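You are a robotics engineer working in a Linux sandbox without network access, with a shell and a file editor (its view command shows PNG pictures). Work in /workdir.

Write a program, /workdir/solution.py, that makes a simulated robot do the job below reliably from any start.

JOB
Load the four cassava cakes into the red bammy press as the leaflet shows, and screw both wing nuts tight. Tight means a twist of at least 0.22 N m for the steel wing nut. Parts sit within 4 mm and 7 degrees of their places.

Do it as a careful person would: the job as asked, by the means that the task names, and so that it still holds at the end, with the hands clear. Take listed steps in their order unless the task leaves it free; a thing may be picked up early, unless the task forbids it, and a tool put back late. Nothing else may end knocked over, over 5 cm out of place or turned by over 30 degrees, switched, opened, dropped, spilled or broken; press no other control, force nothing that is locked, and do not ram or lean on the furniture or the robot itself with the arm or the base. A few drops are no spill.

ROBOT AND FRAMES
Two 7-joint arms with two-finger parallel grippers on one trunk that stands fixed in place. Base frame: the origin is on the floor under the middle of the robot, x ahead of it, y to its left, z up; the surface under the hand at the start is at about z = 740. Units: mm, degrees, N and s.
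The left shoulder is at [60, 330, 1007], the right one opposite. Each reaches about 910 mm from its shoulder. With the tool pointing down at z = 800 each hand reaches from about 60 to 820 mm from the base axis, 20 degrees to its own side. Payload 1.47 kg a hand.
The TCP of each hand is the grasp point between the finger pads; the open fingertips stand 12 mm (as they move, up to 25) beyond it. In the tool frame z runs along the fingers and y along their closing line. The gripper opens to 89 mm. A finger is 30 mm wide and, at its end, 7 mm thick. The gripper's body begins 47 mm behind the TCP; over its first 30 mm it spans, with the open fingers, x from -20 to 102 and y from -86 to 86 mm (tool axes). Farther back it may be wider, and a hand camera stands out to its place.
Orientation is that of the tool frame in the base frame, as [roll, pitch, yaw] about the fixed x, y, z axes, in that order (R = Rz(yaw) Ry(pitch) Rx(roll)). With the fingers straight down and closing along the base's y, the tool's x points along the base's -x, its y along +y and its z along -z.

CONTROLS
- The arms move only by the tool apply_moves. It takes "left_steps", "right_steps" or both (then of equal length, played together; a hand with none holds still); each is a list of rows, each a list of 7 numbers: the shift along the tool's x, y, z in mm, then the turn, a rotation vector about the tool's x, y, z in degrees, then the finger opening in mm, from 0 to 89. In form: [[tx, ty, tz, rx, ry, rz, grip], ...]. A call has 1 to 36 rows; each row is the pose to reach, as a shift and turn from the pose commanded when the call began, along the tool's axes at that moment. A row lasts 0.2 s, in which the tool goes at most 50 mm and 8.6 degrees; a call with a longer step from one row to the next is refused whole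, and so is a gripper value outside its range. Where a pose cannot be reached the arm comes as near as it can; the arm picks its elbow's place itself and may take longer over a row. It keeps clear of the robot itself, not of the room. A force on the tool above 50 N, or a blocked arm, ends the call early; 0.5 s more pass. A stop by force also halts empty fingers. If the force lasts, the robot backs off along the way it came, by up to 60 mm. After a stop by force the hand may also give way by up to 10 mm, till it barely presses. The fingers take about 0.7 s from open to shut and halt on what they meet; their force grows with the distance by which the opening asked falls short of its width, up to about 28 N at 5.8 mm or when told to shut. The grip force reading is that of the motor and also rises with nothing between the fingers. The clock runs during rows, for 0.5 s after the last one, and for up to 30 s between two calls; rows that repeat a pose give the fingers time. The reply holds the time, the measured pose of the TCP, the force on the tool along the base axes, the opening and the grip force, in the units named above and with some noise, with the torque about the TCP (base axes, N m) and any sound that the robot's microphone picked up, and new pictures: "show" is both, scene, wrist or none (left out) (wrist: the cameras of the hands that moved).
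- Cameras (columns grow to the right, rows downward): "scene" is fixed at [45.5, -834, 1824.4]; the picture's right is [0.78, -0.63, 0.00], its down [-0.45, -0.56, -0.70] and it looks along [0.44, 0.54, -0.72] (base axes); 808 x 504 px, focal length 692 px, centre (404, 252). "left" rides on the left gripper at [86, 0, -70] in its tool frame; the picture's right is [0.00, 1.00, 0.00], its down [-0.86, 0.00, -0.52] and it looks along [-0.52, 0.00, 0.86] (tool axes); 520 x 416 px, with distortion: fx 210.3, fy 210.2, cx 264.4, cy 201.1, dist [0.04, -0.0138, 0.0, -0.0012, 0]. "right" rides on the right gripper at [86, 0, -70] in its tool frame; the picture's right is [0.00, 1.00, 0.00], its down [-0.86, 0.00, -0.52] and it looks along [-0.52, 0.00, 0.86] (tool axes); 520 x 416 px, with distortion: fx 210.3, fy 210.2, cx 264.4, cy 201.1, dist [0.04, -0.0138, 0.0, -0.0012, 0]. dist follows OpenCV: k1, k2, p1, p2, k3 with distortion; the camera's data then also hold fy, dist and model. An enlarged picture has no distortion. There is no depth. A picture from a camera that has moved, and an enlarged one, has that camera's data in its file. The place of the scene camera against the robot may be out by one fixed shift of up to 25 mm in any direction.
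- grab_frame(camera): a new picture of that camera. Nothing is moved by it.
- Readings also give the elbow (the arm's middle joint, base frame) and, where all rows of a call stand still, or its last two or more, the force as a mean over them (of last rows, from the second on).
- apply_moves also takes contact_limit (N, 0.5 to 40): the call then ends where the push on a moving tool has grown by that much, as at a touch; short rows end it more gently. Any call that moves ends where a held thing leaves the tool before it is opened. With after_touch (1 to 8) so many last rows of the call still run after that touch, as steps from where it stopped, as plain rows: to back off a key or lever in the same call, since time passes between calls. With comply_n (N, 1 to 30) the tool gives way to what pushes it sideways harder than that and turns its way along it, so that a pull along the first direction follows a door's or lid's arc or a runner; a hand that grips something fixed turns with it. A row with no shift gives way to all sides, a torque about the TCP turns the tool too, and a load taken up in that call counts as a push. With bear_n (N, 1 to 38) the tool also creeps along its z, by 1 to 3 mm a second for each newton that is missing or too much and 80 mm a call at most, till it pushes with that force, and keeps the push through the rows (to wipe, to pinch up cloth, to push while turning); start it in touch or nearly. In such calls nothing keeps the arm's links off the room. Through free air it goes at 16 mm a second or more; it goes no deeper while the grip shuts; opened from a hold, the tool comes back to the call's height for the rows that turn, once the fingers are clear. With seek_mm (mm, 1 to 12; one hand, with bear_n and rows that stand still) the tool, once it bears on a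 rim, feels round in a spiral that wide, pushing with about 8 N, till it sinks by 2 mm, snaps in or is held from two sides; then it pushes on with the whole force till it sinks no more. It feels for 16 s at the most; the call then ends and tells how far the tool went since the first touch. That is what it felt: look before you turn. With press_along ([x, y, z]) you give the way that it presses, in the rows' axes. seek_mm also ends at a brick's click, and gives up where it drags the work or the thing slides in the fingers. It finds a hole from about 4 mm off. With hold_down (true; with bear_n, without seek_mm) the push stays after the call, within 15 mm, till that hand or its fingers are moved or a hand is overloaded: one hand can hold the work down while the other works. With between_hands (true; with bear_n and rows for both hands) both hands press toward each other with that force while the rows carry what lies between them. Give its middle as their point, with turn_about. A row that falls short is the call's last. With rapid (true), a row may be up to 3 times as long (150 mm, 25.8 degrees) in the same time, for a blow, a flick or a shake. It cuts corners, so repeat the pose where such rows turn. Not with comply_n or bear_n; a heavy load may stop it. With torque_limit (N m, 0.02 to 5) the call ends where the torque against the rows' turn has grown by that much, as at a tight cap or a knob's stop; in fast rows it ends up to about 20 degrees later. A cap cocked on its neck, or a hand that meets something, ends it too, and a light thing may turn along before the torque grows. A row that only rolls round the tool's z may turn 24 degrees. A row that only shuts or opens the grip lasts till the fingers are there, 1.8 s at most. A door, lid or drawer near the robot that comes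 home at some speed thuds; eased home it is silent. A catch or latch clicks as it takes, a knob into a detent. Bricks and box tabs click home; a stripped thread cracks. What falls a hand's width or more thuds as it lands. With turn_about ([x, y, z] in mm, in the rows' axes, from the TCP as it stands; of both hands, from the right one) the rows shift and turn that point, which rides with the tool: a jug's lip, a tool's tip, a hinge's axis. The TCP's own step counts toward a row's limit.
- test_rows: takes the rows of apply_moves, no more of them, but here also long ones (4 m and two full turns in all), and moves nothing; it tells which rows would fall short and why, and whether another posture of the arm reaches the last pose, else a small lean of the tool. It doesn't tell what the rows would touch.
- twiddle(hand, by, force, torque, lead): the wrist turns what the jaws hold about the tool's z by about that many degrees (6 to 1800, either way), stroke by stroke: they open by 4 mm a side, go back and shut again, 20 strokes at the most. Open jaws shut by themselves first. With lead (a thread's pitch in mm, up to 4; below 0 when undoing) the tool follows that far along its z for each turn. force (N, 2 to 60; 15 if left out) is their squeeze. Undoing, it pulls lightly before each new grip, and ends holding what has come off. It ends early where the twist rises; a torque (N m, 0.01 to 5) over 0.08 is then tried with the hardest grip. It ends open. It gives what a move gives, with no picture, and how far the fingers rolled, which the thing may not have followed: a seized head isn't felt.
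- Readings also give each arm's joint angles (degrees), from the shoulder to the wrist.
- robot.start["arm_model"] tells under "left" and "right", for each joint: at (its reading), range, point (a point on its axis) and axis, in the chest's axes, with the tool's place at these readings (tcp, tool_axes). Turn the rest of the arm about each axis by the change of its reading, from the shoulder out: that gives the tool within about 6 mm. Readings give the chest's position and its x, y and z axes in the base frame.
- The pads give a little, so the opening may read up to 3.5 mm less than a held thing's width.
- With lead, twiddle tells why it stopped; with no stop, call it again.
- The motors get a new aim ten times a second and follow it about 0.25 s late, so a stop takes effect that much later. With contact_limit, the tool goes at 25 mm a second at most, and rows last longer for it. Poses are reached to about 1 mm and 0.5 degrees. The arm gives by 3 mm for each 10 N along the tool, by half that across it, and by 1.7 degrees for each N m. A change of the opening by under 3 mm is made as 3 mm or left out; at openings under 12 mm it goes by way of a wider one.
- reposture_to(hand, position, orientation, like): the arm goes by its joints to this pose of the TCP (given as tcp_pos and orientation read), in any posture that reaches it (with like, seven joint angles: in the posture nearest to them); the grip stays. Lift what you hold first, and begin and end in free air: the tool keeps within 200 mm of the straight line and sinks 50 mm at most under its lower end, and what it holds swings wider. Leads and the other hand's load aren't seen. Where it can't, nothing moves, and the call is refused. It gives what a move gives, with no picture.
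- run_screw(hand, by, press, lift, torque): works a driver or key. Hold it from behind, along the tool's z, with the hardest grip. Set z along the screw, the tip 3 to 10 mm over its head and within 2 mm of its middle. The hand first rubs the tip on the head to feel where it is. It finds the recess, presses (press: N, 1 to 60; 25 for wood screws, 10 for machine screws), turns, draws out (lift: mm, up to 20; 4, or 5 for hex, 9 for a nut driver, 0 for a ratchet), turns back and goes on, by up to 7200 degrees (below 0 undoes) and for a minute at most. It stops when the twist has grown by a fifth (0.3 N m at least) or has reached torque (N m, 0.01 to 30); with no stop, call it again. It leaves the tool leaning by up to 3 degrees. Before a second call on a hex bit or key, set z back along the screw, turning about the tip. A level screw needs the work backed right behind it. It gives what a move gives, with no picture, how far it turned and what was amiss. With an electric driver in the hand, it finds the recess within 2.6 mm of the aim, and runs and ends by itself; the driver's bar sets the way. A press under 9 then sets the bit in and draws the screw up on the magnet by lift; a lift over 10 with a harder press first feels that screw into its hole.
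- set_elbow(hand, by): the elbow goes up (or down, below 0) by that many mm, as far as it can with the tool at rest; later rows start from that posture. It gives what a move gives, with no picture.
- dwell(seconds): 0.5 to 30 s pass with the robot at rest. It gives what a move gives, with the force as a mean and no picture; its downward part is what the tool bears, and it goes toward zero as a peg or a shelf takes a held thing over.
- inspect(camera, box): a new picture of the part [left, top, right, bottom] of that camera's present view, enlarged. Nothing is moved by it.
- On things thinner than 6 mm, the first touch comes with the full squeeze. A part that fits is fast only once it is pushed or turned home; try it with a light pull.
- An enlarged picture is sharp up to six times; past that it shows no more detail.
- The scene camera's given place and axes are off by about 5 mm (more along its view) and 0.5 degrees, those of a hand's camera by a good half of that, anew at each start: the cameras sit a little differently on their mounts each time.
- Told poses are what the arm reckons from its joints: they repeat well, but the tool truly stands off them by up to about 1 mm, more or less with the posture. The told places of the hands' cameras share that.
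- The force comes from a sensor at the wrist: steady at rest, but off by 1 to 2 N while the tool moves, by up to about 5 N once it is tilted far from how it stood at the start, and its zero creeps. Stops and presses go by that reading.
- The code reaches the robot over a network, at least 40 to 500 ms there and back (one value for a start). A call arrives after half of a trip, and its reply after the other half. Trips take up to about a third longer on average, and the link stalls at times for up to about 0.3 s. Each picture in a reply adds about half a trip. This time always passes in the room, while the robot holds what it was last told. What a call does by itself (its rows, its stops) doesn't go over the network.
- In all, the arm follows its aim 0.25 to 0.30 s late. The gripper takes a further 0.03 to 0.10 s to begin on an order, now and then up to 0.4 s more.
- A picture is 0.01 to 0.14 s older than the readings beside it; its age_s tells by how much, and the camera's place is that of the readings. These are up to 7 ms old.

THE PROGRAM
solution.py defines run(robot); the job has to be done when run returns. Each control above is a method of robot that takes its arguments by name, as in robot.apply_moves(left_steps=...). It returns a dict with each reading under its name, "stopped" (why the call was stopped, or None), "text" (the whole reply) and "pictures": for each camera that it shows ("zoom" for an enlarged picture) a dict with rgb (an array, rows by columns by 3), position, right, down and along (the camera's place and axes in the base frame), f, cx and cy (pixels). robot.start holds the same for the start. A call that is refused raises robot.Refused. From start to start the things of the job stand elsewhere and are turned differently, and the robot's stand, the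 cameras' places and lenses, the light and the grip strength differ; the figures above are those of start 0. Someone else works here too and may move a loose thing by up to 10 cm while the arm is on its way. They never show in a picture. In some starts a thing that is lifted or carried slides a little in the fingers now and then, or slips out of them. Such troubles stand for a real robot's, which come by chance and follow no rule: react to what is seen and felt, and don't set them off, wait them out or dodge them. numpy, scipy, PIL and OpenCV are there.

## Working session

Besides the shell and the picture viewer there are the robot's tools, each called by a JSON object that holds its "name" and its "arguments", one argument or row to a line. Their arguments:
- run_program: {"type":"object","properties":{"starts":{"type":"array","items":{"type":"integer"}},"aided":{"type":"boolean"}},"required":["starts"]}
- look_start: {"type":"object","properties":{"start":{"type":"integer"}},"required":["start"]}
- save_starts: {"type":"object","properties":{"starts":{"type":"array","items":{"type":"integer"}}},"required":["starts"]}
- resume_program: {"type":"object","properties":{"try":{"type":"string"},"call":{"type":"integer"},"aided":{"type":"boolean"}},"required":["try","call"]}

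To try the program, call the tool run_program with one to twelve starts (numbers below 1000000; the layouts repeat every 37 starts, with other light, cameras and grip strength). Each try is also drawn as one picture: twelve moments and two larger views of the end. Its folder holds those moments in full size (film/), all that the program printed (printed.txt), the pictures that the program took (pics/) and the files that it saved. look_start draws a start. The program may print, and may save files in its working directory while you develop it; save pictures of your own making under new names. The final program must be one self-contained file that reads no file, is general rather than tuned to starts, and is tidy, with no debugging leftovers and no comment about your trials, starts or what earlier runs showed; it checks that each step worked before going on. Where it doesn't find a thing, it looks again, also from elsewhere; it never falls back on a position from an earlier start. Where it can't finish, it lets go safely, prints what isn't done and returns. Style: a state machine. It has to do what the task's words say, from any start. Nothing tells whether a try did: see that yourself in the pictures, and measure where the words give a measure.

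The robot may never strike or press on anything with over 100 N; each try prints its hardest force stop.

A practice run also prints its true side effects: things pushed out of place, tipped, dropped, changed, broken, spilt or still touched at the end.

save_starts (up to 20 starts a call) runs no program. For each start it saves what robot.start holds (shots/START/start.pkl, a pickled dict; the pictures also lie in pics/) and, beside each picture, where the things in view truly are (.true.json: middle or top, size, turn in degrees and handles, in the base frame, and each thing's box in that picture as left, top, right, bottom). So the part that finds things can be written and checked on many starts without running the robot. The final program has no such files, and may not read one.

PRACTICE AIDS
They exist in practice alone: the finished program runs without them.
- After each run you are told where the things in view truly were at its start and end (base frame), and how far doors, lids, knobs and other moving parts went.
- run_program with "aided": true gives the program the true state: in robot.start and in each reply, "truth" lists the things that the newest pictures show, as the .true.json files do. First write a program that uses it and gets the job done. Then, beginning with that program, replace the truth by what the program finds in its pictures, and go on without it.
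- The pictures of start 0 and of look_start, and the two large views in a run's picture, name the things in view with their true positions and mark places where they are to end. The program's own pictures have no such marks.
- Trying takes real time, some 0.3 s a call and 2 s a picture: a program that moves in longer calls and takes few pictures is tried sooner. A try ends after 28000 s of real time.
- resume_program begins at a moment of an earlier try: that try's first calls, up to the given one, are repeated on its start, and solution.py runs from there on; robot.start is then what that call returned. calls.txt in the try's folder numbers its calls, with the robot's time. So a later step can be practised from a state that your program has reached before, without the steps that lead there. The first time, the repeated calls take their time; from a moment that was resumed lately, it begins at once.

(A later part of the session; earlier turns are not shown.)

```bash
cd /workdir; cat src/g_job.py
```

```text
# ---------------------------------------------------------------- the job

# Places on the table over which the hands look, and the halves of the picture that they enlarge.
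SURVEY = {"left": ((470, 260), (770, 220)), "right": ((480, -130), (780, -170), (720, -540), (460, -520))}
SURVEY_TWISTS = ((18.0, 25.0), (310.0, 320.0), (50.0, 65.0), (160.0, 180.0, 200.0))
TILES = ((10, 15, 270, 223), (250, 15, 510, 223))
ANY_TWIST = np.arange(40.0, 321.0, 20.0)

CAKE_OPENING = 37.0
# How far over its seat a part's foot may stop and still be in.
SEATING = {"ring": 3.0, "cake": 3.5, "plunger": 5.0, "bar": 4.0, "nut": 1.8}
# A nut is turned by its hub; it may slip by the backlash before the pads meet its wings.
HUB, NUT_OPENING, BACKLASH = 18.0, 52.0, 24.0
BAR_TOP = FOOT["bar"] + 18
# The twist (N m) at which the nuts are left, and the most that is used to draw a high bar home.
TIGHT, TIGHTEST = 0.5, 0.8
# The job is given up after so many steps in which no part has gone in.
PATIENCE = 70


class Job:
    """The state machine: each state does one step and gives the name of the next."""

    def __init__(self, robot):
        self.robot, self.world, readings = robot, World(), dict(robot.start)
        self.hands = [Hand(robot, name, readings, self.world) for name in ("right", "left")]
        self.planner = Planner(self.world, self.hands)
        self.hand, self.move, self.held = self.hands[0], None, None
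        self.focus, self.lost, self.wedged = None, None, None
        self.surveys, self.steps, self.misses, self.nudges = 0, 0, 0, 0
        self.run_down, self.tight, self.torque, self.reviewed = set(), set(), TIGHT, False

    def run(self, state="survey"):
        while state:
            stage(self, state)  #dev
            self.steps += 1
            try:
                state = getattr(self, state)() if self.steps < PATIENCE + 20 * (self.held is not None) else None
            except (Trouble, self.robot.Refused) as trouble:
                print(f"Step '{state}' did not work out: {trouble}")
                note("TROUBLE", trouble)  #dev
                self.misses += 1
                state = "recover" if state != "recover" else "choose" if self.held is None else "let_go"
        self.finish()

    def use(self, hand):
        """Gives this hand the table to itself."""
        for other in self.hands:
            if other is not hand:
                other.park()
        if hand.winding > (60 if hand is self.hand and self.surveys else 20):
            hand.park()
        self.hand = hand

    def seat(self, part):
        """Books a part as being in its place."""
        self.world.parts = [other for other in self.world.parts
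                            if other.slot is not None or np.linalg.norm(other.middle - part.middle) > 15] + [part]
        self.steps, self.nudges, self.planner.spoilt = 0, 0, []

    # Finding

    def survey(self):
        """Looks over the whole table, and measures the cameras on the press the first time."""
        views, twists = [], SURVEY_TWISTS[self.surveys % len(SURVEY_TWISTS)]
        self.steps += 12
        for hand in reversed(self.hands):
            self.use(hand)
            for point in SURVEY[hand.name]:
                pose = hand.viewpoint(np.array([*point, TABLE]), 420, twists, 10)
                if pose:
                    hand.travel(pose, 89)
                    views += [(hand, hand.view(tile)) for tile in TILES]
        self.surveys += 1
        if not all(hand.calibrated for hand in self.hands):
            self.world.find_large_things([view for _, view in views])
            if "press" not in self.world.fixtures:
                return "survey"
            for hand in self.hands:
                if not hand.calibrated:
                    self.use(hand)
                    hand.calibrate(0.7 if any(other.calibrated for other in self.hands) else 8)
                    note("calibrated", hand.name, hand.calibrated, hand.correction, self.world.press.p)  #dev
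        views = [view.correct(hand.correction) for hand, view in views]
        self.world.find_large_things(views)
        for view in views:
            self.world.observe(view)
        for view, kind in product(views, self.world.missing()):
            if kind != "bar":
                self.world.find_small_things(view, kind)
        note("missing", self.world.missing(), " ".join(f"{p.kind[0]}{p.middle[:2].round().astype(int)}{round(p.pose.lean)}" for p in self.world.loose()))  #dev
        return "choose"

    def search(self):
        """Looks round the place where a part was lost, from up to three sides."""
        kind, twists = self.lost, ANY_TWIST
        for distance, radius in ((230, 125), (330, 190), (230, 125)):
            options = [(hand, hand.viewpoint(self.focus, distance, twists))
                       for hand in sorted(self.hands, key=lambda hand: hand is not self.hand)]
            hand, pose = next((option for option in options if option[1]), (None, None))
            if hand is None:
                continue
            self.use(hand)
            hand.travel(pose, 89)
            twists = twists[np.abs(twists - hand.twist) > 50]
            view = hand.look(self.focus, radius)
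            draw(view, SHAPES["press"], self.world.press)  #dev
            for slot in self.world.free_slots(kind) if kind == self.next_kind() else ():
                part = self.world.in_slot(view, kind, slot)
                if part:
                    self.seat(part)
                elif kind == "cake" and self.world.filled(view, slot) and self.nudges < 4:
                    self.wedged = slot
                    return "nudge"
            self.world.observe(view)
            if kind != "bar":
                self.world.find_small_things(view, kind)
            note("missing", self.world.missing())  #dev
            if kind not in self.world.missing() or not len(twists):
                break
        return "choose"

    def next_kind(self):
        return next((kind for kind in COUNT if self.world.free_slots(kind)), None)

    def choose(self):
        kind = self.next_kind()
        if kind is None:
            return "screw"
        self.move = self.planner.plan(kind) if self.world.loose(kind) else None
        if self.move is None:
            return "survey"
        self.misses = 0
        note("move", self.move.part.kind, self.move.hand.name, self.move.slot, round(self.move.cost), self.move.part.middle, round(self.move.part.pose.lean), "tilt", round(180 - self.move.pick.lean), round(180 - self.move.place.lean))  #dev
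        return "fetch"

    # Moving a part

    def fetch(self):
        """Looks at the part from close by, and takes it."""
        move, hand, part = self.move, self.move.hand, self.move.part
        self.focus, self.lost = part.middle, part.kind
        if is_round(part.kind, part.pose):
            part.pose = Pose(part.pose.p, about_z(heading(move.pick.R[:, 1]) - 90))
        grip = part.pose.inverse() @ move.pick
        self.planner.spoilt.append(move.pick)
        self.use(hand)
        if part.kind == "bar" and move.slot is not None:
            self.sight_studs()
        hand.travel(move.pick.raised(HOVER), move.opening)
        part.sharpness = 0.0
        view = hand.look(part.middle, 180 if part.kind == "bar" else 95)
        self.world.observe(view)
        draw(view, part.shape, part.pose)  #dev
        if part.kind == "bar" and part.last_view is not view:
            self.world.parts.remove(part)
        if part not in self.world.parts:
            return "search" if part.kind in self.world.missing() else "choose"
        pick = part.pose @ grip
        around, above = hand.gaps(pick.p[None], pick.R[None], move.opening, part)
        note("pick shift", pick.p - move.pick.p, round(pick.gap(move.pick)[1]), part.last_view is view, "gap", round(around.min(), 1))  #dev
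        if part.last_view is not view or around.min() < 0 or above.min() < -0.5 or pick.gap(move.pick)[1] > 15:
            return "choose"
        hand.go_straight(pick.raised(42))
        hand.settle(pick.raised(42), 0.7)
        if hand.lower(pick, 6, 4) > 2:
            raise Trouble(f"the fingers met something on their way to the {part.kind}")
        hand.set_opening(CAKE_OPENING if part.kind == "cake" else move.width - 9, rows=3)
        self.world.parts.remove(part)
        if part.kind != "cake" and not -6 < hand.read("opening") - move.width < 3:
            raise Trouble(f"the fingers missed the {part.kind}")
        across = hand.pose.R[:, 1]
        self.held = hand.pose.inverse() @ part.pose.shifted(across * dot(hand.pose.p - pick.p, across))
        return "carry"

    def sight_studs(self):
        """Measures the studs from where the hand is going to hold the bar, which will hide them."""
        hand, press, shifts = self.hand, self.world.press, []
        hand.travel(self.move.place.raised(50), 89)
        studs = sorted((press((x, 0, STUD_TOP - TABLE)) for x in STUDS), key=lambda stud: flat_distance(stud, hand.pose.p))
        for stud in studs:
            view = hand.look(stud - 25 * UP, 40)
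            screens = self.world.screens(stud, but=[SHAPES["press"]])
            fit = view.locate(SHAPES["stud"], [Pose(stud)], 3, (3, 3, 0.01, 0.01, 0.01, 0.01), screens)
            note("stud", round(fit.quality, 2), fit.count, fit.pose.p - stud)  #dev
            draw(view, SHAPES["stud"], fit.pose, screens)  #dev
            if fit.quality < 0.5:
                break
            shifts.append(fit.pose.p - stud)
        if shifts:
            along = studs[1] - studs[0]
            angle = wrap(heading(along + shifts[-1] - shifts[0]) - heading(along))
            self.world.fixtures["press"] = press.turned(about_z(angle), studs[0]).shifted(shifts[0] * (1, 1, 0))

    def carry(self):
        move, part = self.move, self.move.part
        foot = (move.place @ self.held).p[2]
        above = 50 if move.slot is None else RIM[part.kind] + 22 - foot
        self.hand.travel(move.place.raised(above), load=self.held(skin(part.shape.solids, 12)))
        return "set_down" if move.slot is None else "set_in"

    def measure_held(self):
        """Finds how the part sits in the fingers now; gives the picture, and whether it has shifted."""
        hand, kind = self.hand, self.move.part.kind
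        tool, shape = hand.pose, SHAPES["squeezed cake" if kind == "cake" and self.move.width > 30 else kind]
        expected, freedom = tool @ self.held, (3, 0.7, 3, 1.5, 6, 0.1 if kind == "cake" else 2)
        if kind == "bar":
            view = hand.look(expected((np.sign(expected.local(tool.p)[0]) * 125, 0, 0)), 80)
        else:
            view = hand.look(expected(shape.middle) - 14 * UP, 56)
        fit = view.fit(shape, expected, freedom, frame=tool.R, reaches=(2.5, 1.6, 1.0, 0.7))
        if fit.quality < 0.8:
            poses = [expected.turned(turn(angle * tool.R[:, 1]), tool.p).raised(-drop)
                     for angle in range(-24, 25, 6) for drop in np.arange(0, 13, 1.5)]
            fit = max(fit, view.locate(shape, poses, 3, freedom, frame=tool.R), key=lambda fit: fit.quality)
        note("held", round(fit.quality, 2), fit.count, tool.local(fit.pose.p) - self.held.p, "lean", round(fit.pose.lean, 1))  #dev
        draw(view, shape, fit.pose)  #dev
        if fit.quality < 0.5 or not looks_like(view, kind, fit.pose) or hand.read("gripper_force") < 0.6:
            raise Trouble(f"the {kind} is not in the fingers as it was")
        self.held = tool.inverse() @ fit.pose
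        return view, angle_between(fit.pose.axis, expected.axis) > 6

    def measure_target(self, view, pose):
        """How far the place of the held part lies off its reckoned pose, as this view shows it."""
        part, slot = self.move.part, self.move.slot
        if part.kind == "bar":
            return np.zeros(3)
        if part.kind == "ring":
            shape, start = SHAPES["seat"], Pose([*pose.p[:2], RIM_TOP])
        elif part.kind in ("cake", "plunger"):
            shape, start = SHAPES["ring"], Pose([*pose.p[:2], PLATE_TOP])
        else:
            shape, start = SHAPES["stud"], Pose([*pose.p[:2], STUD_TOP])
        screens = [(part.shape, self.hand.pose @ self.held)] + [
            (other.shape, other.pose) for other in self.world.parts
            if other.slot is not None and (other.slot != slot or other.kind != "ring")]
        fit = view.fit(shape, start, (3, 3, 0.8, 0.01, 0.01, 0.01), screens, reaches=(2.0, 1.2, 0.7))
        note("target", round(fit.quality, 2), fit.count, fit.pose.p - start.p)  #dev
        draw(view, shape, fit.pose, screens, True)  #dev
        return fit.pose.p - start.p if fit.quality > 0.4 else np.zeros(3)

    def change_goal(self, to_slot):
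        move = self.planner.replan(self.move, self.held, to_slot)
        note("new goal", move and (move.slot, move.place.p, round(180 - move.place.lean)))  #dev
        self.move = move or self.move
        return "carry"

    def set_in(self):
        """Lines the part up with its place by one picture of both, and lowers it gently."""
        hand, move, kind = self.hand, self.move, self.move.part.kind
        view, shifted = self.measure_held()
        if shifted:
            return self.change_goal(True)
        seat = self.world.slot_pose(kind, move.slot)
        seat = seat.shifted(self.measure_target(view, seat))
        held = stood_up(hand.pose @ self.held)
        yaw = wrap(2 * (heading(seat.R[:, 0]) - heading(held.R[:, 0]))) / 2 if kind == "bar" else 0.0
        place = Pose(seat.p, about_z(yaw) @ held.R) @ self.held.inverse()
        entry = place.raised(RIM[kind] + 3 - FOOT[kind])
        hand.go_straight(entry, 6)
        hand.settle(entry)
        lift = max(0.0, FINGER_FLOOR[kind] - lowest_finger(place, move.width))
        force, step = (2.5, 0.7) if kind == "cake" else (4, 0.7 if kind == "nut" else 1.5)
        hand.lower(place.raised(lift or -2), force, step)
        note("lowered: off", hand.pose.p - place.raised(lift).p, "lift", round(lift, 1))  #dev
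        if kind == "bar" and hand.pose.p[2] - place.p[2] < SEATING[kind]:
            hand.wiggle()
            hand.lower(place.raised(-2), force, step)
            note("wiggled: off", hand.pose.p - place.p)  #dev
        if kind != "cake" and hand.pose.p[2] - place.p[2] - lift > SEATING[kind]:
            hand.seek(4)
            note("sought: off", hand.pose.p - place.raised(lift).p)  #dev
        if hand.pose.p[2] - place.p[2] - lift > SEATING[kind]:
            raise Trouble(f"the {kind} does not go in")
        return "release"

    def set_down(self):
        """Puts the part on the table, to be taken again in a better way."""
        hand, move, part = self.hand, self.move, self.move.part
        if self.measure_held()[1]:
            return self.change_goal(False)
        held = move.place @ self.held
        floor = self.world.floor(held.p)
        height = min(held(part.shape.corners)[:, 2].min(), lowest_finger(move.place, move.width) - 1.5) - floor
        hand.go_straight(move.place.raised(7 - height), 12)
        left = hand.lower(move.place.raised(-0.5 - height), 3, 1.0)
        note("set down: left", round(left, 1))  #dev
        held = hand.pose @ self.held
        pose = part.shape.resting(stood_up(held).R if held.lean < 42 else held.R, held(part.shape.middle), floor)
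        self.world.parts.append(Part(part.kind, pose))
        return "release"

    def let_go(self):
        """Lowers a part that it can take nowhere onto whatever is under it."""
        hand = self.hand
        self.move = self.move._replace(slot=None)
        hand.lower(hand.pose.raised(TABLE + 2 - lowest_finger(hand.pose, self.move.width)), 3, 3)
        return "release"

    def release(self):
        hand = self.hand
        self.focus = (hand.pose @ self.held)(self.move.part.shape.middle)
        hand.set_opening(self.move.width + 8)
        self.held, start = None, hand.pose
        hand.go(straight(start, start.raised(12), 4) + straight(start.raised(12), start.raised(60), 16))
        return "check"

    def check(self):
        """Looks whether the part has stayed where it was let go."""
        kind, slot = self.move.part.kind, self.move.slot
        if slot is None:
            self.world.observe(self.hand.look(self.focus, 95))
            return "search" if kind in self.world.missing() else "choose"
        seat = self.world.slot_pose(kind, slot)
        view = self.hand.look(seat(SHAPES[kind].middle), 200 if kind == "bar" else 50)
        part = self.world.in_slot(view, kind, slot)
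        if part:
            self.seat(part)
            return "choose"
        if kind == "cake" and self.world.filled(view, slot):
            self.wedged = slot
            return "nudge"
        return "search"

    def nudge(self):
        """Presses a cake that is wedged in its ring down flat, lightly, with the shut fingers."""
        seat = self.world.slot_pose("cake", self.wedged)
        flat = Pose([*seat.p[:2], FOOT["plunger"] + fingertip(0)], tool_axes(0.0, 0.0))
        hand, tool = self.planner.upright_stance(flat.raised(30), ALL_ROUND, 20)
        self.nudges += 1
        self.use(hand)
        hand.travel(tool, 0)
        hand.settle(tool)
        left = hand.lower(tool.raised(-31), min(3 + self.nudges, 5.5), 0.7)
        note("nudged: left", round(left, 1))  #dev
        hand.go_straight(tool.raised(25), 12)
        hand.set_opening(70)
        part = self.world.in_slot(hand.look(seat.p + 15 * UP, 50), "cake", self.wedged)
        if part:
            self.seat(part)
            return "choose"
        self.focus, self.lost = seat.p, "cake"
        return "search"

    def recover(self):
        """Draws back, and looks whether the part is still in the fingers."""
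        hand = self.hand
        if self.held is not None:
            self.focus = (hand.pose @ self.held).p * (1, 1, 0) + PLATE_TOP * UP
            try:
                if hand.read("gripper_force") > 0.6:
                    hand.follow(straight(hand.pose, hand.pose.raised(32), 6))
                shifted = self.measure_held()[1]
                if self.misses > 4:
                    return "let_go"
                if shifted or self.misses >= 2:
                    return self.change_goal(self.move.slot is not None and self.misses < 2)
                return "carry"
            except Trouble:
                self.held = None
        if hand.asked < 80:
            hand.set_opening(max(hand.asked, hand.read("opening")) + 12)
        hand.follow(straight(hand.pose, hand.pose.raised(np.clip(940 - hand.pose.p[2], 10, HOVER)), 10))
        return "search" if self.lost in self.world.missing() else "choose"

    # Screwing

    def measure_nut(self, slot):
        """Finds how a nut is turned and how far down its stud it has come."""
        nut = self.world.seated("nut")[slot]
        view = self.hand.look(nut.middle, 40)
        poses = [Pose(nut.pose.p, about_z(angle)).raised(rise) for angle in range(0, 180, 10) for rise in (-4, 0, 4)]
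        fit = view.locate(nut.shape, poses, 2, (1.5, 1.5, 3, 2, 2, 20))
        note("nut", slot, round(fit.quality, 2), fit.count, fit.pose.p, round(heading(fit.pose.R[:, 0])), "lean", round(fit.pose.lean, 1))  #dev
        draw(view, nut.shape, fit.pose)  #dev
        if fit.quality < FAIR_FIT:
            self.world.parts.remove(nut)
            self.focus, self.lost = nut.middle, "nut"
            raise Trouble("the nut is not on its stud")
        nut.pose = stood_up(fit.pose)
        return nut.pose.p[2]

    def over_nut(self, nut):
        """The hand, and its pose, whose pads close on the nut's hub with the wings between them."""
        tool = Pose(nut.pose.p + (5 + fingertip(HUB)) * UP, tool_axes(heading(nut.pose.R[:, 0]), 0.0))
        return self.planner.upright_stance(tool, np.array([0.0, 180.0]), NUT_OPENING, nut)

    def turn_nut(self, slot, lowest, step, torque):
        """Screws a nut down to the lowest height by half turns; gives the angle if it gets tight before."""
        nut = self.world.seated("nut")[slot]
        hand, tool = self.over_nut(nut)
        self.use(hand)
        hand.travel(tool.raised(45), NUT_OPENING)
        wanted = (self.measure_nut(slot) - lowest) / THREAD_PITCH * 360
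        tool = min((Pose(nut.pose.p + (5 + fingertip(HUB)) * UP, tool_axes(heading(nut.pose.R[:, 0]) + half, 0.0))
                    for half in (0, 180)), key=lambda pose: pose.gap(hand.pose)[1])
        hand.go_straight(tool.raised(24), 10)
        hand.settle(tool.raised(24), 0.7)
        if hand.lower(tool, 5, 3) > 2:
            raise Trouble("the fingers met something on their way to the nut")
        turned, tight = 0.0, False
        while not tight and turned < wanted - 10:
            if turned:
                hand.roll(-180, 22.5, torque)
                hand.settle(Pose(tool.p - THREAD_PITCH * turned / 360 * UP, hand.pose.R), 0.9)
            hand.set_opening(HUB - 9)
            if not -4 < hand.read("opening") - HUB < 8:
                raise Trouble("the fingers missed the nut")
            before = hand.twist
            tight = hand.roll(np.clip(100 + hand.side * (before - 180), 15, wanted - turned + 5), step, torque)
            turned += abs(hand.twist - before) + 0.1
            hand.set_opening(NUT_OPENING)
        note("turned", round(turned), "of", round(wanted), tight)  #dev
        nut.pose = nut.pose.raised(-THREAD_PITCH * turned / 360)
        hand.go_straight(hand.pose.raised(45), 10)
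        self.measure_nut(slot)
        return turned if tight else None

    def screw(self):
        """Runs both nuts down until they are nearly on the bar, so that it stays level."""
        for slot in sorted(set(self.world.seated("nut")) - self.run_down, reverse=self.hand.side > 0):
            self.turn_nut(slot, BAR_TOP + 0.5, 22.5, 0.7 * TIGHT)
            self.run_down.add(slot)
        return "tighten"

    def tighten(self):
        """Tightens the nuts in turn, until neither gives any more and the bar is home."""
        nuts = self.world.seated("nut")
        slot = min(set(nuts) - self.tight, key=lambda slot: flat_distance(nuts[slot].middle, self.hand.pose.p))
        self.steps += 3
        turned = self.turn_nut(slot, BAR_TOP - 4, 5, self.torque)
        if turned is None or nuts[slot].pose.p[2] > BAR_TOP + 4:
            raise Trouble("the nut has not come tight on the bar")
        self.tight = {slot} | (self.tight if turned < BACKLASH + 25 else set())
        if len(self.tight) < len(nuts):
            return "tighten"
        if np.mean([nut.pose.p[2] for nut in nuts.values()]) > BAR_TOP + 0.5 and self.torque < TIGHTEST:
            self.tight, self.torque = set(), TIGHTEST
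            return "tighten"
        return "review"

    def review(self):
        """Draws back to where the hand's camera sees the whole press, and checks the bar."""
        hand, middle = self.hands[0], self.world.slot_pose("bar", 0).p
        self.use(hand)
        hand.travel(hand.viewpoint(middle, 350, np.arange(230.0, 311, 20)) or hand.parking, 89)
        self.reviewed = self.world.in_slot(hand.look(middle, 200), "bar", 0) is not None
        return None

    def finish(self):
        """Tells what is not done, and in that case takes the hands out of the way."""
        undone = [f"{kind} {slot + 1} is not in its place" for kind in COUNT for slot in self.world.free_slots(kind)]
        undone += [f"nut {slot + 1} is not tight" for slot in range(COUNT["nut"]) if slot not in self.tight]
        if not undone:
            print("The press is loaded and both nuts are tight" + ("." if self.reviewed else "; the last look was unclear."))
            return
        print("Not done: " + "; ".join(undone) + ".")
        for hand in self.hands:
            try:
                hand.set_opening(max(hand.asked, hand.read("opening") + 10))
                hand.park()
            except (Trouble, self.robot.Refused) as trouble:
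                print(f"The {hand.name} arm stays where it is: {trouble}")


def run(robot):
    Job(robot).run()
```

```bash
cd /workdir; cat dev/devsol.py dev/res.sh dev/sm.sh dev/lg.sh dev/lib.py dev/tr.py dev/ed.py; nproc; free -g; ls runs; du -sh runs; df -h . | tail -1
```

```text
import sys; sys.path.insert(0,'/workdir/dev')
import harness
from harness import *
sources(globals()); harness.NS=globals()
RESUME=None
def EXPERIMENT(job): pass
def run(robot):
    robot=Spy(robot)
    if RESUME:
        old,state=restore(RESUME)
        fresh=Job.__new__(Job); r=type('R',(),{'start':old.hands[0].readings})(); Job.__init__(fresh,r)
        for k,v in vars(fresh).items():
            if not hasattr(old,k): setattr(old,k,v)
        for h,g in zip(old.hands,fresh.hands):
            h.parking=g.parking
            for k,v in vars(g).items():
                if not hasattr(h,k): setattr(h,k,v)
        for p in old.world.parts:
            if not hasattr(p,'propped'): p.propped=False
        old.run(state)
    else: Job(robot).run()
    print('real',round(time.time()-robot.t0),round(robot.real),'calls',robot.n)
#!/bin/bash
# res.sh [pickle]  -> writes the dev solution.py, resuming from that state
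if [ -n "$1" ]; then sed "s#^RESUME=None#RESUME='$(realpath $1)'#" /workdir/dev/devsol.py > /workdir/solution.py; else cp /workdir/dev/devsol.py /workdir/solution.py; fi; grep ^RESUME /workdir/solution.py
#!/bin/bash
# compact summary: moves, troubles, odd values
for d in /workdir/runs/$1*; do echo "== $d"; python - $d <<'P'
import sys,re
L=open(sys.argv[1]+'/log.txt').read().splitlines(); out=[]
for l in L:
    m=re.match(r'\[(\d+)\] (.*)',l)
    if not m: continue
    n,t=m.groups(); w=t.split()
    if t.startswith('# move'): out.append(f"\n{n} {w[2]} {w[3][0]}{w[4][0]} c{w[5]} "+re.sub(r'\.\d*|\s+(?=\s)','',t[t.index('['):t.index(']')+1]).replace('[ ','[')+' '+' '.join(t[t.index(']')+1:].split()).replace('tilt ','t'))
    elif t.startswith('# held'): 
        v=[float(x) for x in t[t.index('[')+1:t.index(']')].split()]
        if float(w[2])<0.7 or max(map(abs,v))>3 or float(w[-1])>3: out.append(f"held@{n}:{w[2]},{[round(x) for x in v]},{w[-1]}")
    elif t.startswith('# target'):
        v=[float(x) for x in t[t.index('[')+1:t.index(']')].split()]
        if float(w[2])<0.6 or max(map(abs,v))>2: out.append(f"tgt@{n}:{w[2]},{[round(x,1) for x in v]}")
    elif t.startswith('# in slot'):
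        if float(w[5])<0.75 or (w[3]=='cake' and float(w[5])<0.87): out.append(f"slot@{n}:{w[3]}{w[4]},{w[5]}")
    elif t.startswith('# pick shift'):
        v=[float(x) for x in t[t.index('[')+1:t.index(']')].split()]
        if max(map(abs,v))>3 or 'False' in t: out.append(f"pick@{n}:{[round(x) for x in v]}{'False' if 'False' in t else ''}")
    elif t.startswith('# lowered') or t.startswith('# sought'):
        v=[float(x) for x in t[t.index('[')+1:t.index(']')].split()]
        if v[2]>1.5 or 'sought' in t: out.append(f"{w[1]}@{n}{[round(x,1) for x in v]}")
    elif t.startswith('# missing'): out.append(f"\n{n} "+t[2:t.index(']')+1])
    elif t.startswith('# nut'): 
        if float(w[3])<0.75: out.append(f"nutq@{n}:{w[3]}")
    elif t.startswith('# turned'): out.append(f"turn@{n}:{w[2]}/{w[4]}{w[5][0]}")
    elif t.startswith('# calibrated'):
        if w[3]!='True': out.append(t)
    elif t.startswith(('# stud','# wiggled','# TROUBLE','REFUSED','# new goal','# nudged','# set down','# LIMIT')): out.append(f"@{n} {t.lstrip('# ')[:110]};")
    elif t.startswith('==') and w[1] in('search','nudge','review'): out.append(f"{w[1].upper()}@{n}")
    if 'SOUND' in t: out.append(f"@{n} "+t[t.index('SOUND'):][:80])
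    if ' repos ' in t: out.append('untangle')
print(' '.join(out))
P
done
#!/bin/bash
# notes-only view of a log: lg.sh run [from]
f=/workdir/runs/$1*/log.txt
grep -E '^\[[0-9]+\] (#|REF|   )|stopped|SOUND|repos' $f | awk -v n=${2:-0} '{k=substr($1,2,length($1)-2)+0} k>=n' | sed -E 's/stopped in row ([0-9]+) \((left|right) hand\): the force on the tool changed.*/TOUCH r\1/' | cut -c1-${3:-200}
import glob,json,pickle,sys,time
import numpy as np
from PIL import Image
np.set_printoptions(precision=2,suppress=True,linewidth=200)
for _f in sorted(glob.glob('/workdir/src/*.py')): exec(compile(open(_f).read(),_f,'exec'))
sys.path.insert(0,'/workdir/dev')
from mont import mont
def load(path):
    path=path[:-4] if path.endswith('.png') else path
    d=json.load(open(path+'.json')); d['rgb']=np.array(Image.open(path+'.png').convert('RGB')); return d
def overlay(v,shape,pose,im=None,col=(0,255,0),k=1,screens=()):
    im=cv2.resize(v.rgb,None,fx=k,fy=k,interpolation=cv2.INTER_CUBIC) if im is None else im
    P,_=v.visible(shape,pose,screens)
    for u in (v.project(pose(P))+.5)*k-.5: cv2.circle(im,(int(u[0]*16),int(u[1]*16)),14,col,-1,cv2.LINE_AA,4)
    return im
import harness; harness.NS=globals()
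def zooms(R):
    ns=[int(l[1:l.index(']')]) for l in open(R+'/log.txt') if ' inspect ' in l]
    return dict(zip(ns[::-1],sorted(glob.glob(R+'/pics/*_zoom.png'),key=lambda f:int(os.path.basename(f).split('_')[0]))[::-1]))
def state_before(R,n):
    fs=[f for f in sorted(glob.glob(R+'/st/*.pkl'),key=os.path.getmtime) if int(os.path.basename(f).split('_')[0])<n]
    return harness.restore(fs[-1])[0]
def viewof(R,n,job=None):
    job=job or state_before(R,n); pic=load(zooms(R)[n]); pose=None
    import re
    name=None
    for l in open(R+'/log.txt'):
        k=int(l[1:l.index(']')])
        if k==n and ' inspect ' in l: name=l.split()[1]
    for l in open(R+'/log.txt'):
        k=int(l[1:l.index(']')])
        m=re.match(r'\[\d+\] '+name+r' .* t\d+ (\[.*?\]) (\[.*?\]) F .* op \S* (\S+) ',l)
        if m and k<n: pose=Pose(eval(m[1]),Rotation.from_euler('xyz',eval(m[2]),degrees=True).as_matrix()); op=float(m[3])
    h=[h for h in job.hands if h.name[0]==name][0]
    v=View(pic,h.correction,[(Shape(finger_solids(op)+PALM),pose)]); v.tool=pose; v.opening=op
    return v
import os
# tr.py RUN n [n...] : true parts at these inspect calls
import sys,glob
R=glob.glob('/workdir/runs/'+sys.argv[1]+'*')[0]
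T={int(l.split()[0]):eval(l.split(' ',1)[1]) for l in open(R+'/truth.txt')}
kinds=[a for a in sys.argv[2:] if not a.isdigit()]
for n in [int(a) for a in sys.argv[2:] if a.isdigit()]:
    k=min(T,key=lambda k:(abs(k-n),k))
    print(k,' '.join(f"{a[0]}({c[0]:.0f},{c[1]:.0f},{c[2]:.0f}"+(f" t{t}" if t else '')+")" for a,c,y,t in sorted(T[k]) if (a in kinds if kinds else a not in('leaflet',))))
import glob
def sub(p,*pairs):
    p=glob.glob('/workdir/src/'+p+'*.py')[0] if len(p)==1 else p
    s=open(p).read()
    for a,b in zip(pairs[::2],pairs[1::2]):
        assert a in s,(p,a[:80])
        s=s.replace(a,b)
    open(p,'w').write(s)
def between(p,a,b,new):
    p=glob.glob('/workdir/src/'+p+'*.py')[0]
    s=open(p).read(); i=s.index(a); j=s.index(b,i) if b else len(s)
    open(p,'w').write(s[:i]+new+s[j:])
2
               total        used        free      shared  buff/cache   available
Mem:               3           0           3           0           0           3
Swap:              0           0           0
002_start0
003_start11
004_start11
005_start11
006_start11
007_start11
008_start0
008_start3
009_start2
010_start12
010_start13
010_start14
010_start15
010_start16
010_start17
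010_start2
010_start47
010_start6
010_start8
011_start13
011_start15
012_start0
013_start0
014_start0
015_start0
016_start0
017_start0
018_start0
019_start2
020_start13
020_start14
020_start3
020_start6
513M	runs
/dev/vda        252G  2.0G   80G   3% /
```

```bash
cd /workdir; cat dev/harness.py; dev/sm.sh 020 | cut -c1-420
```

```text
"""dev only: wraps the robot, logs calls, exposes truth"""
import glob,time,pickle,sys,traceback,os,io
import numpy as np, cv2
np.set_printoptions(precision=2,suppress=True,linewidth=220)
SPY=[None]
def sources(ns,upto='z'):
    for f in sorted(glob.glob('/workdir/src/*.py')):
        if f.split('/')[-1][0]<=upto: exec(compile(open(f).read(),f,'exec'),ns)
def note(*a):
    if SPY[0]: SPY[0].log('#',*a)
LAST=[None]
def draw(v,shape,pose,screens=(),again=False):
    if not SPY[0]: return
    im=LAST[0] if again and LAST[0] is not None else v.rgb.copy(); LAST[0]=im
    P,_=v.visible(shape,pose,screens)
    for u in v.project(pose(P)): cv2.circle(im,(int(u[0]*16),int(u[1]*16)),20,(0,255,255) if again else (0,255,0),-1,cv2.LINE_AA,4)
    os.makedirs('dbg',exist_ok=True); cv2.imwrite(f'dbg/{SPY[0].n:03d}.jpg',im[...,::-1])
NS={}
class P(pickle.Pickler):
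    def persistent_id(s,o):
        if isinstance(o,Spy): return ('robot',)
        if isinstance(o,type) and NS.get(o.__name__) is o: return ('cls',o.__name__)
        if isinstance(o,NS['View']): return ('none',)
        if isinstance(o,NS['Shape']):
            for k,v in NS['SHAPES'].items():
                if v is o: return ('shape',k)
        if isinstance(o,dict) and 'rgb' in o: return ('none',)
class U(pickle.Unpickler):
    def persistent_load(s,i):
        return {'robot':lambda:SPY[0],'cls':lambda:NS[i[1]],'none':lambda:None,'shape':lambda:NS['SHAPES'][i[1]]}[i[0]]()
def stage(job,state):
    s=SPY[0]; s.log('==',state,f'real {time.time()-s.t0:.0f}')
    job.planner.known={}
    os.makedirs('st',exist_ok=True)
    with open(f'st/{s.n:03d}_{state}.pkl','wb') as f: P(f).dump(job)
def restore(path):
    job=U(open(path,'rb')).load(); n,state=os.path.basename(path)[:-4].split('_',1)
    if SPY[0]: SPY[0].n=int(n)
    return job,state
class Spy:
    def __init__(s,robot):
        s._r=robot; s.start=robot.start; s.Refused=robot.Refused; s.n=0; s.f=open('log.txt','w',buffering=1); s.seen=[]; s.t0=time.time(); s.real=0; SPY[0]=s
    def log(s,*a): print(f'[{s.n}]',*a,file=s.f)
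    def __getattr__(s,name):
        fn=getattr(s._r,name)
        def call(**kw):
            t=time.time()
            try: r=fn(**kw)
            except s.Refused as e: s.log('REFUSED',name,e); raise
            s.real+=time.time()-t; s.n+=1
            h='left' if ('left_steps' in kw or kw.get('hand')=='left' or kw.get('camera')=='left') else 'right'
            if 'truth' in r: s.seen=r['truth']
            o={k:v for k,v in kw.items() if not k.endswith('_steps') and k not in('hand','camera','position','orientation','like','press_along')}
            if name=='inspect':
                s.log(h[0],'inspect',kw['box'])
                if s.seen:
                    with open('truth.txt','a') as f: print(s.n,[(t['name'].split()[-1],t['centre'],t['yaw'],t['tilt']) for t in s.seen],file=f)
                return r
            n=len(kw.get(h+'_steps',[])); g=kw[h+'_steps'][-1][6] if n else ''
            if h+'_tcp_pos' in r:
                s.log(h[0],name[:5],n,o or '',f"t{r['clock']:.0f}",r[h+'_tcp_pos'],r[h+'_orientation'],'F',r[h+'_force'],'op',g and round(g,1),r[h+'_opening'],r[h+'_gripper_force'],'q',[round(a) for a in r[h+'_joint angles']],(r.get('stopped') or '')[:150], *(['SOUND',r[k]] for k in r if 'sound' in k))
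            if name in('twiddle','run_screw') or 'seek_mm' in kw: s.log('   ',{k:v for k,v in r.items() if not k.startswith(('left','right','chest','pictures','text','truth'))},'T',r[h+'_torque'])
            return r
        return call
== /workdir/runs/020_start13
untangle untangle 
34 missing [] 
34 ring l3 c15 [705 273 758 ] 0 t10 10 lowered:@47[0.6, 0.0, 7.0] sought:@48[-0.8, -0.6, 0.0] 
51 ring l2 c17 [675 68 758 ] 0 t20 20 
64 ring r1 c13 [554 127 758 ] 0 t0 0 tgt@73:0.2,[-0.1, -0.2, 0.0] lowered:@78[0.8, -0.0, 7.1] sought:@79[1.7, 0.6, 0.1] 
82 ring r0 c22 [611 208 758 ] 0 t20 20 tgt@90:0.16,[0.2, -0.9, -0.4] lowered:@92[0.5, 0.1, 6.9] sought:@93[1.7, 2.4, -0.0] 
96 cake r3 c16 [696 -472 755 ] 0 t0 0 tgt@103:0.21,[-0.8, 0.6, 0.0] slot@111:cake3,0.5 NUDGE@111 @114 nudged: left 0.0; slot@117:cake3,0.71 SEARCH@117 slot@119:cake0,0.0 slot@119:cake1,0.14 slot@119:cake2,0.22 
119 missing ['plunger'] 
119 cake r1 c17 [771 -448 755 ] 0 t10 10 
132 cake r2 c15 [719 -549 755 ] 0 t10 10 tgt@139:0.31,[0.4, 0.1, -0.1] 
144 cake r0 c20 [795 -525 755 ] 0 t20 20 
157 plunger r0 c21 [781 -99 760 ] 0 t20 20 
170 plunger l3 c19 [752 180 760 ] 0 t10 10 pick@173:[-5, -2, 0] 
186 plunger l2 c22 [762 26 760 ] 0 t20 20 tgt@194:0.55,[-0.2, 0.1, 0.4] lowered:@199[0.8, -0.4, 12.8] sought:@200[-1.7, 0.8, -3.5] untangle 
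224 missing [] 
224 plunger r1 c20 [745 -235 760 ] 0 t10 10 
237 bar r0 c20 [534 -153 749 ] 0 t0 0 @239 stud 1.0 88 [ 2.45  1.15 -0.  ]; @240 stud 0.86 70 [ 2.17  1.93 -0.  ]; @252 wiggled: off [-0.05  0.07 -2.6 ]; slot@255:bar0,0.65 
255 nut r0 c6 [779 -326 751 ] 0 t10 10 
269 nut l1 c29 [669 76 751 ] 0 t10 10 
273 nut lN c71 [853 144 748] 87 t45 45 held@280:0.85,[-1, 1, 2],86.3 @282 set down: left 0.3; 
285 nut lN c47 [605 157 749] 92 t38 46 untangle pick@289:[0, 0, 0]False 
289 nut lN c52 [605 157 749] 92 t45 39 @295 TROUBLE the fingers missed the nut; SEARCH@297 slot@299:nut1,0.0 
299 missing [] 
299 nut lN c87 [609 155 748] 89 t45 36 held@306:0.63,[-1, -2, 5],5.4 @308 set down: left 0.2; 
311 nut l1 c7 [603 160 751 ] 0 t0 0 held@321:0.56,[-1, -1, 1],0.7 tgt@321:0.32,[-0.1, 0.7, -0.1] lowered:@323[0.6, -0.3, 2.5] sought:@324[-2.8, -0.9, -0.1] turn@371:1665/1660F turn@414:1581/1576F turn@436:583/1316T turn@460:543/1263T turn@470:25/897T REVIEW@472 slot@474:bar0,0.53
== /workdir/runs/020_start14
untangle untangle 
35 missing [] 
35 ring l3 c14 [712 213 758 ] 0 t10 10 
49 ring r1 c13 [402 26 758 ] 0 t0 0 
64 ring r2 c19 [702 21 758 ] 0 t10 10 
79 ring r0 c17 [554 147 758 ] 0 t0 0 
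92 cake r3 c16 [645 -527 755 ] 0 t0 0 slot@108:cake3,0.7 NUDGE@108 @112 nudged: left 0.7; 
115 cake r1 c16 [569 -549 755 ] 0 t0 0 
130 cake r2 c16 [669 -603 755 ] 0 t0 0 
143 cake r0 c16 [592 -626 755 ] 0 t0 0 
159 plunger r0 c19 [675 -335 760 ] 0 t10 10 
161 plunger r3 c18 [675 -405 760 ] 0 t10 10 
176 plunger r0 c18 [535 48 760 ] 0 t10 10 lowered:@186[1.1, 0.2, 12.9] sought:@187[2.0, 1.7, -3.6] 
190 plunger r2 c19 [699 -243 760 ] 0 t10 10 
205 plunger r1 c22 [666 -91 760 ] 0 t10 10 
219 bar r0 c20 [438 -228 749 ] 0 t0 0 @221 stud 0.1 88 [0.39 2.08 0.  ]; lowered:@233[0.7, 0.1, 2.6] @235 wiggled: off [ 0.11  0.43 -0.88]; 
238 nut lN c60 [766 97 748] 90 t20 20 held@246:0.9,[0, -1, 1],90.1 @248 set down: left 0.3; 
251 nut rN c41 [493 -472 748] 88 t0 0 held@261:0.85,[0, 1, 1],87.4 @263 set down: left -0.0; 
266 nut lN c46 [590 87 748] 88 t38 42 held@274:0.82,[2, -1, -1],8.0 @276 set down: left 0.3; 
279 nut l1 c1 [589 83 751 ] 0 t0 0 
294 nut rN c45 [444 -422 749 ] 87 t45 42 untangle @302 TROUBLE stopped in row 15 (right hand): the held thing left the tool; the commanded pose is now the measured o; held@303:0.37,[10, 2, 9],47.7 SEARCH@305 slot@307:nut0,0.0 
307 missing [] 
307 nut rN c9 [401 -417 747] 123 t0 0 held@314:0.86,[0, 0, 0],123.9 @316 set down: left 0.8; 
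319 nut rN c23 [411 -423 747] 122 t0 0 held@327:0.86,[0, 0, 0],121.4 @329 set down: left 0.2; 
332 nut rN c19 [410 -423 748] 120 t30 30 held@340:0.88,[0, 0, 0],119.1 @342 set down: left 0.4; 
345 nut rN c32 [411 -423 747] 122 t0 0 @350 TROUBLE the fingers missed the nut; SEARCH@352 slot@354:nut0,0.0 
354 missing [] 
354 nut rN c9 [397 -426 746 ] 122 t0 0 held@361:0.86,[0, 1, 0],122.1 @363 set down: left 0.6; 
366 nut rN c53 [416 -427 749] 89 t45 36 held@373:0.79,[-3, 1, 3],6.9 @375 set down: left 0.4; 
378 nut r0 c6 [411 -423 751 ] 0 t0 0 turn@431:1609/1611F turn@475:1604/1606F turn@497:715/1438T turn@515:493/1466T turn@524:24/1025T REVIEW@526
== /workdir/runs/020_start3
untangle untangle 
35 missing [] 
35 ring l2 c14 [609 253 758 ] 0 t0 0 
47 ring l3 c13 [481 268 758 ] 0 t0 0 
62 ring l1 c16 [767 204 758 ] 0 t10 10 pick@65:[-4, 1, 0] 
78 ring r0 c15 [563 173 758 ] 0 t10 10 
95 cake r2 c16 [552 -336 755 ] 0 t0 0 
108 cake r0 c16 [630 -329 755 ] 0 t0 0 
121 cake r1 c16 [637 -408 755 ] 0 t0 0 slot@136:cake1,0.49 NUDGE@136 @139 nudged: left 0.3; slot@142:cake1,0.59 SEARCH@142 slot@144:cake1,0.85 slot@144:cake3,0.0 
144 missing [] 
144 cake r3 c16 [558 -415 755 ] 0 t0 0 
156 plunger r2 c18 [675 -96 760 ] 0 t10 10 
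169 plunger r0 c19 [679 -198 760 ] 0 t10 10 
186 plunger r3 c22 [724 -27 760 ] 0 t10 10 
199 plunger l1 c20 [677 85 760 ] 0 t10 10 
218 bar r0 c18 [474 5 749 ] 0 t0 0 @221 stud 0.89 88 [ 0.06 -1.69 -0.  ]; @222 stud 0.93 71 [-0.06 -1.96 -0.  ]; @237 wiggled: off [ 0.2   0.15 -2.13]; slot@240:bar0,0.7 
240 nut r0 c15 [737 -275 751 ] 0 t0 0 
253 nut lN c55 [826 306 748] 91 t20 20 untangle held@266:0.93,[0, -1, 1],91.0 @268 set down: left -0.2; 
271 nut lN c48 [620 232 748] 90 t45 37 @276 TROUBLE the fingers missed the nut; SEARCH@278 untangle slot@282:nut1,0.0 
282 missing [] 
282 nut rN c58 [617 227 749] 89 t38 43 pick@285:[0, 0, 0]False 
285 nut rN c96 [617 227 749] 89 t38 43 pick@287:[0, 0, 0]False 
287 nut lN c97 [617 227 749] 89 t45 36 @293 TROUBLE the fingers missed the nut; SEARCH@295 slot@297:nut1,0.0 
297 missing [] 
297 nut rN c135 [614 240 749] 88 t38 42 untangle pick@301:[0, 0, 0]False 
301 nut rN c139 [614 240 749] 88 t45 35 pick@304:[0, 0, 0]False 
304 nut rN c176 [614 240 749] 88 t45 35 pick@306:[0, 0, 0]False 
306 nut rN c177 [614 240 749] 88 t38 42 pick@309:[0, 0, 0]False 
309 nut rN c214 [614 240 749] 88 t38 42 pick@311:[0, 0, 0]False 
311 nut rN c219 [614 240 749] 88 t45 35 pick@314:[0, 0, 0]False 
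314 nut rN c256 [614 240 749] 88 t45 35 pick@316:[0, 0, 0]False 
316 nut rN c257 [614 240 749] 88 t38 42 pick@319:[0, 0, 0]False 
319 nut rN c294 [614 240 749] 88 t38 42 pick@321:[0, 0, 0]False 
321 nut rN c299 [614 240 749] 88 t45 35 pick@324:[0, 0, 0]False 
324 nut rN c336 [614 240 749] 88 t45 35 pick@326:[0, 0, 0]False 
326 nut rN c337 [614 240 749] 88 t38 42 pick@329:[0, 0, 0]False 
329 nut rN c374 [614 240 749] 88 t38 42 pick@331:[0, 0, 0]False 
331 nut rN c379 [614 240 749] 88 t45 35 held@340:0.79,[-2, -1, 1],7.6 @342 set down: left 0.5; 
345 nut l1 c2 [413 80 751 ] 0 t0 0 untangle 
349 nut r1 c4 [413 81 751 ] 0 t0 0 lowered:@360[-0.5, 0.7, 1.7] turn@402:1594/1589F turn@453:1782/1776F turn@474:636/1369T turn@493:434/1085T turn@504:23/750T REVIEW@506
== /workdir/runs/020_start6
untangle untangle 
35 missing [] 
35 ring l3 c14 [595 244 758 ] 0 t10 10 @42 TROUBLE stopped in row 16 (left hand): the held thing left the tool; the commanded pose is now the measured on; held@43:0.24,[1, -1, 0],5.5 SEARCH@45 slot@47:ring0,0.0 slot@47:ring1,0.0 slot@47:ring2,0.0 slot@47:ring3,0.33 
47 missing [] 
47 ring l3 c12 [685 66 758 ] 0 t10 10 
62 ring r0 c13 [608 23 758 ] 0 t0 0 
78 ring r1 c13 [373 29 758 ] 0 t0 0 @85 TROUBLE stopped in row 5 (right hand): the held thing left the tool; the commanded pose is now the measured on; held@86:0.26,[0, 0, -1],1.2 SEARCH@88 slot@90:ring1,0.0 slot@90:ring2,0.0 
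90 missing [] 
90 ring r1 c14 [371 47 758 ] 0 t0 0 held@99:0.94,[0, 0, 5],0.4 
104 ring r2 c13 [520 109 758 ] 0 t0 0 
117 cake r3 c16 [620 -507 755 ] 0 t0 0 
132 cake r0 c16 [698 -519 755 ] 0 t0 0 held@139:0.92,[1, -1, 5],0.3 
147 cake r2 c16 [605 -585 755 ] 0 t0 0 
159 cake r1 c18 [685 -598 755 ] 0 t0 0 
174 plunger r2 c18 [714 -139 760 ] 0 t10 10 pick@176:[0, 4, 0] lowered:@185[0.2, 0.2, 12.4] sought:@186[-2.6, -0.3, -7.2] 
189 plunger r0 c19 [677 -56 760 ] 0 t10 10 tgt@196:0.22,[-0.5, -0.7, -0.0] lowered:@198[0.8, 0.3, 13.4] sought:@199[-1.5, -2.3, -6.5] 
202 plunger r3 c21 [663 -311 760 ] 0 t10 10 
217 plunger l1 c26 [823 106 760 ] 0 t30 30 
234 bar r0 c20 [468 -306 749 ] 0 t0 0 @237 stud 0.1 48 [-1.28  0.72  0.  ]; @249 wiggled: off [ 0.23 -0.39 -2.  ]; 
252 nut r0 c6 [716 -405 751 ] 0 t10 10 
268 nut rN c47 [486 -147 749] 90 t38 44 held@275:0.9,[0, -1, 1],7.0 @277 set down: left 0.3; 
280 nut l1 c1 [441 -155 751 ] 0 t0 0 turn@341:1776/1771F turn@391:1706/1700F turn@408:488/1054T turn@426:432/1460T turn@435:23/1219T REVIEW@437
```

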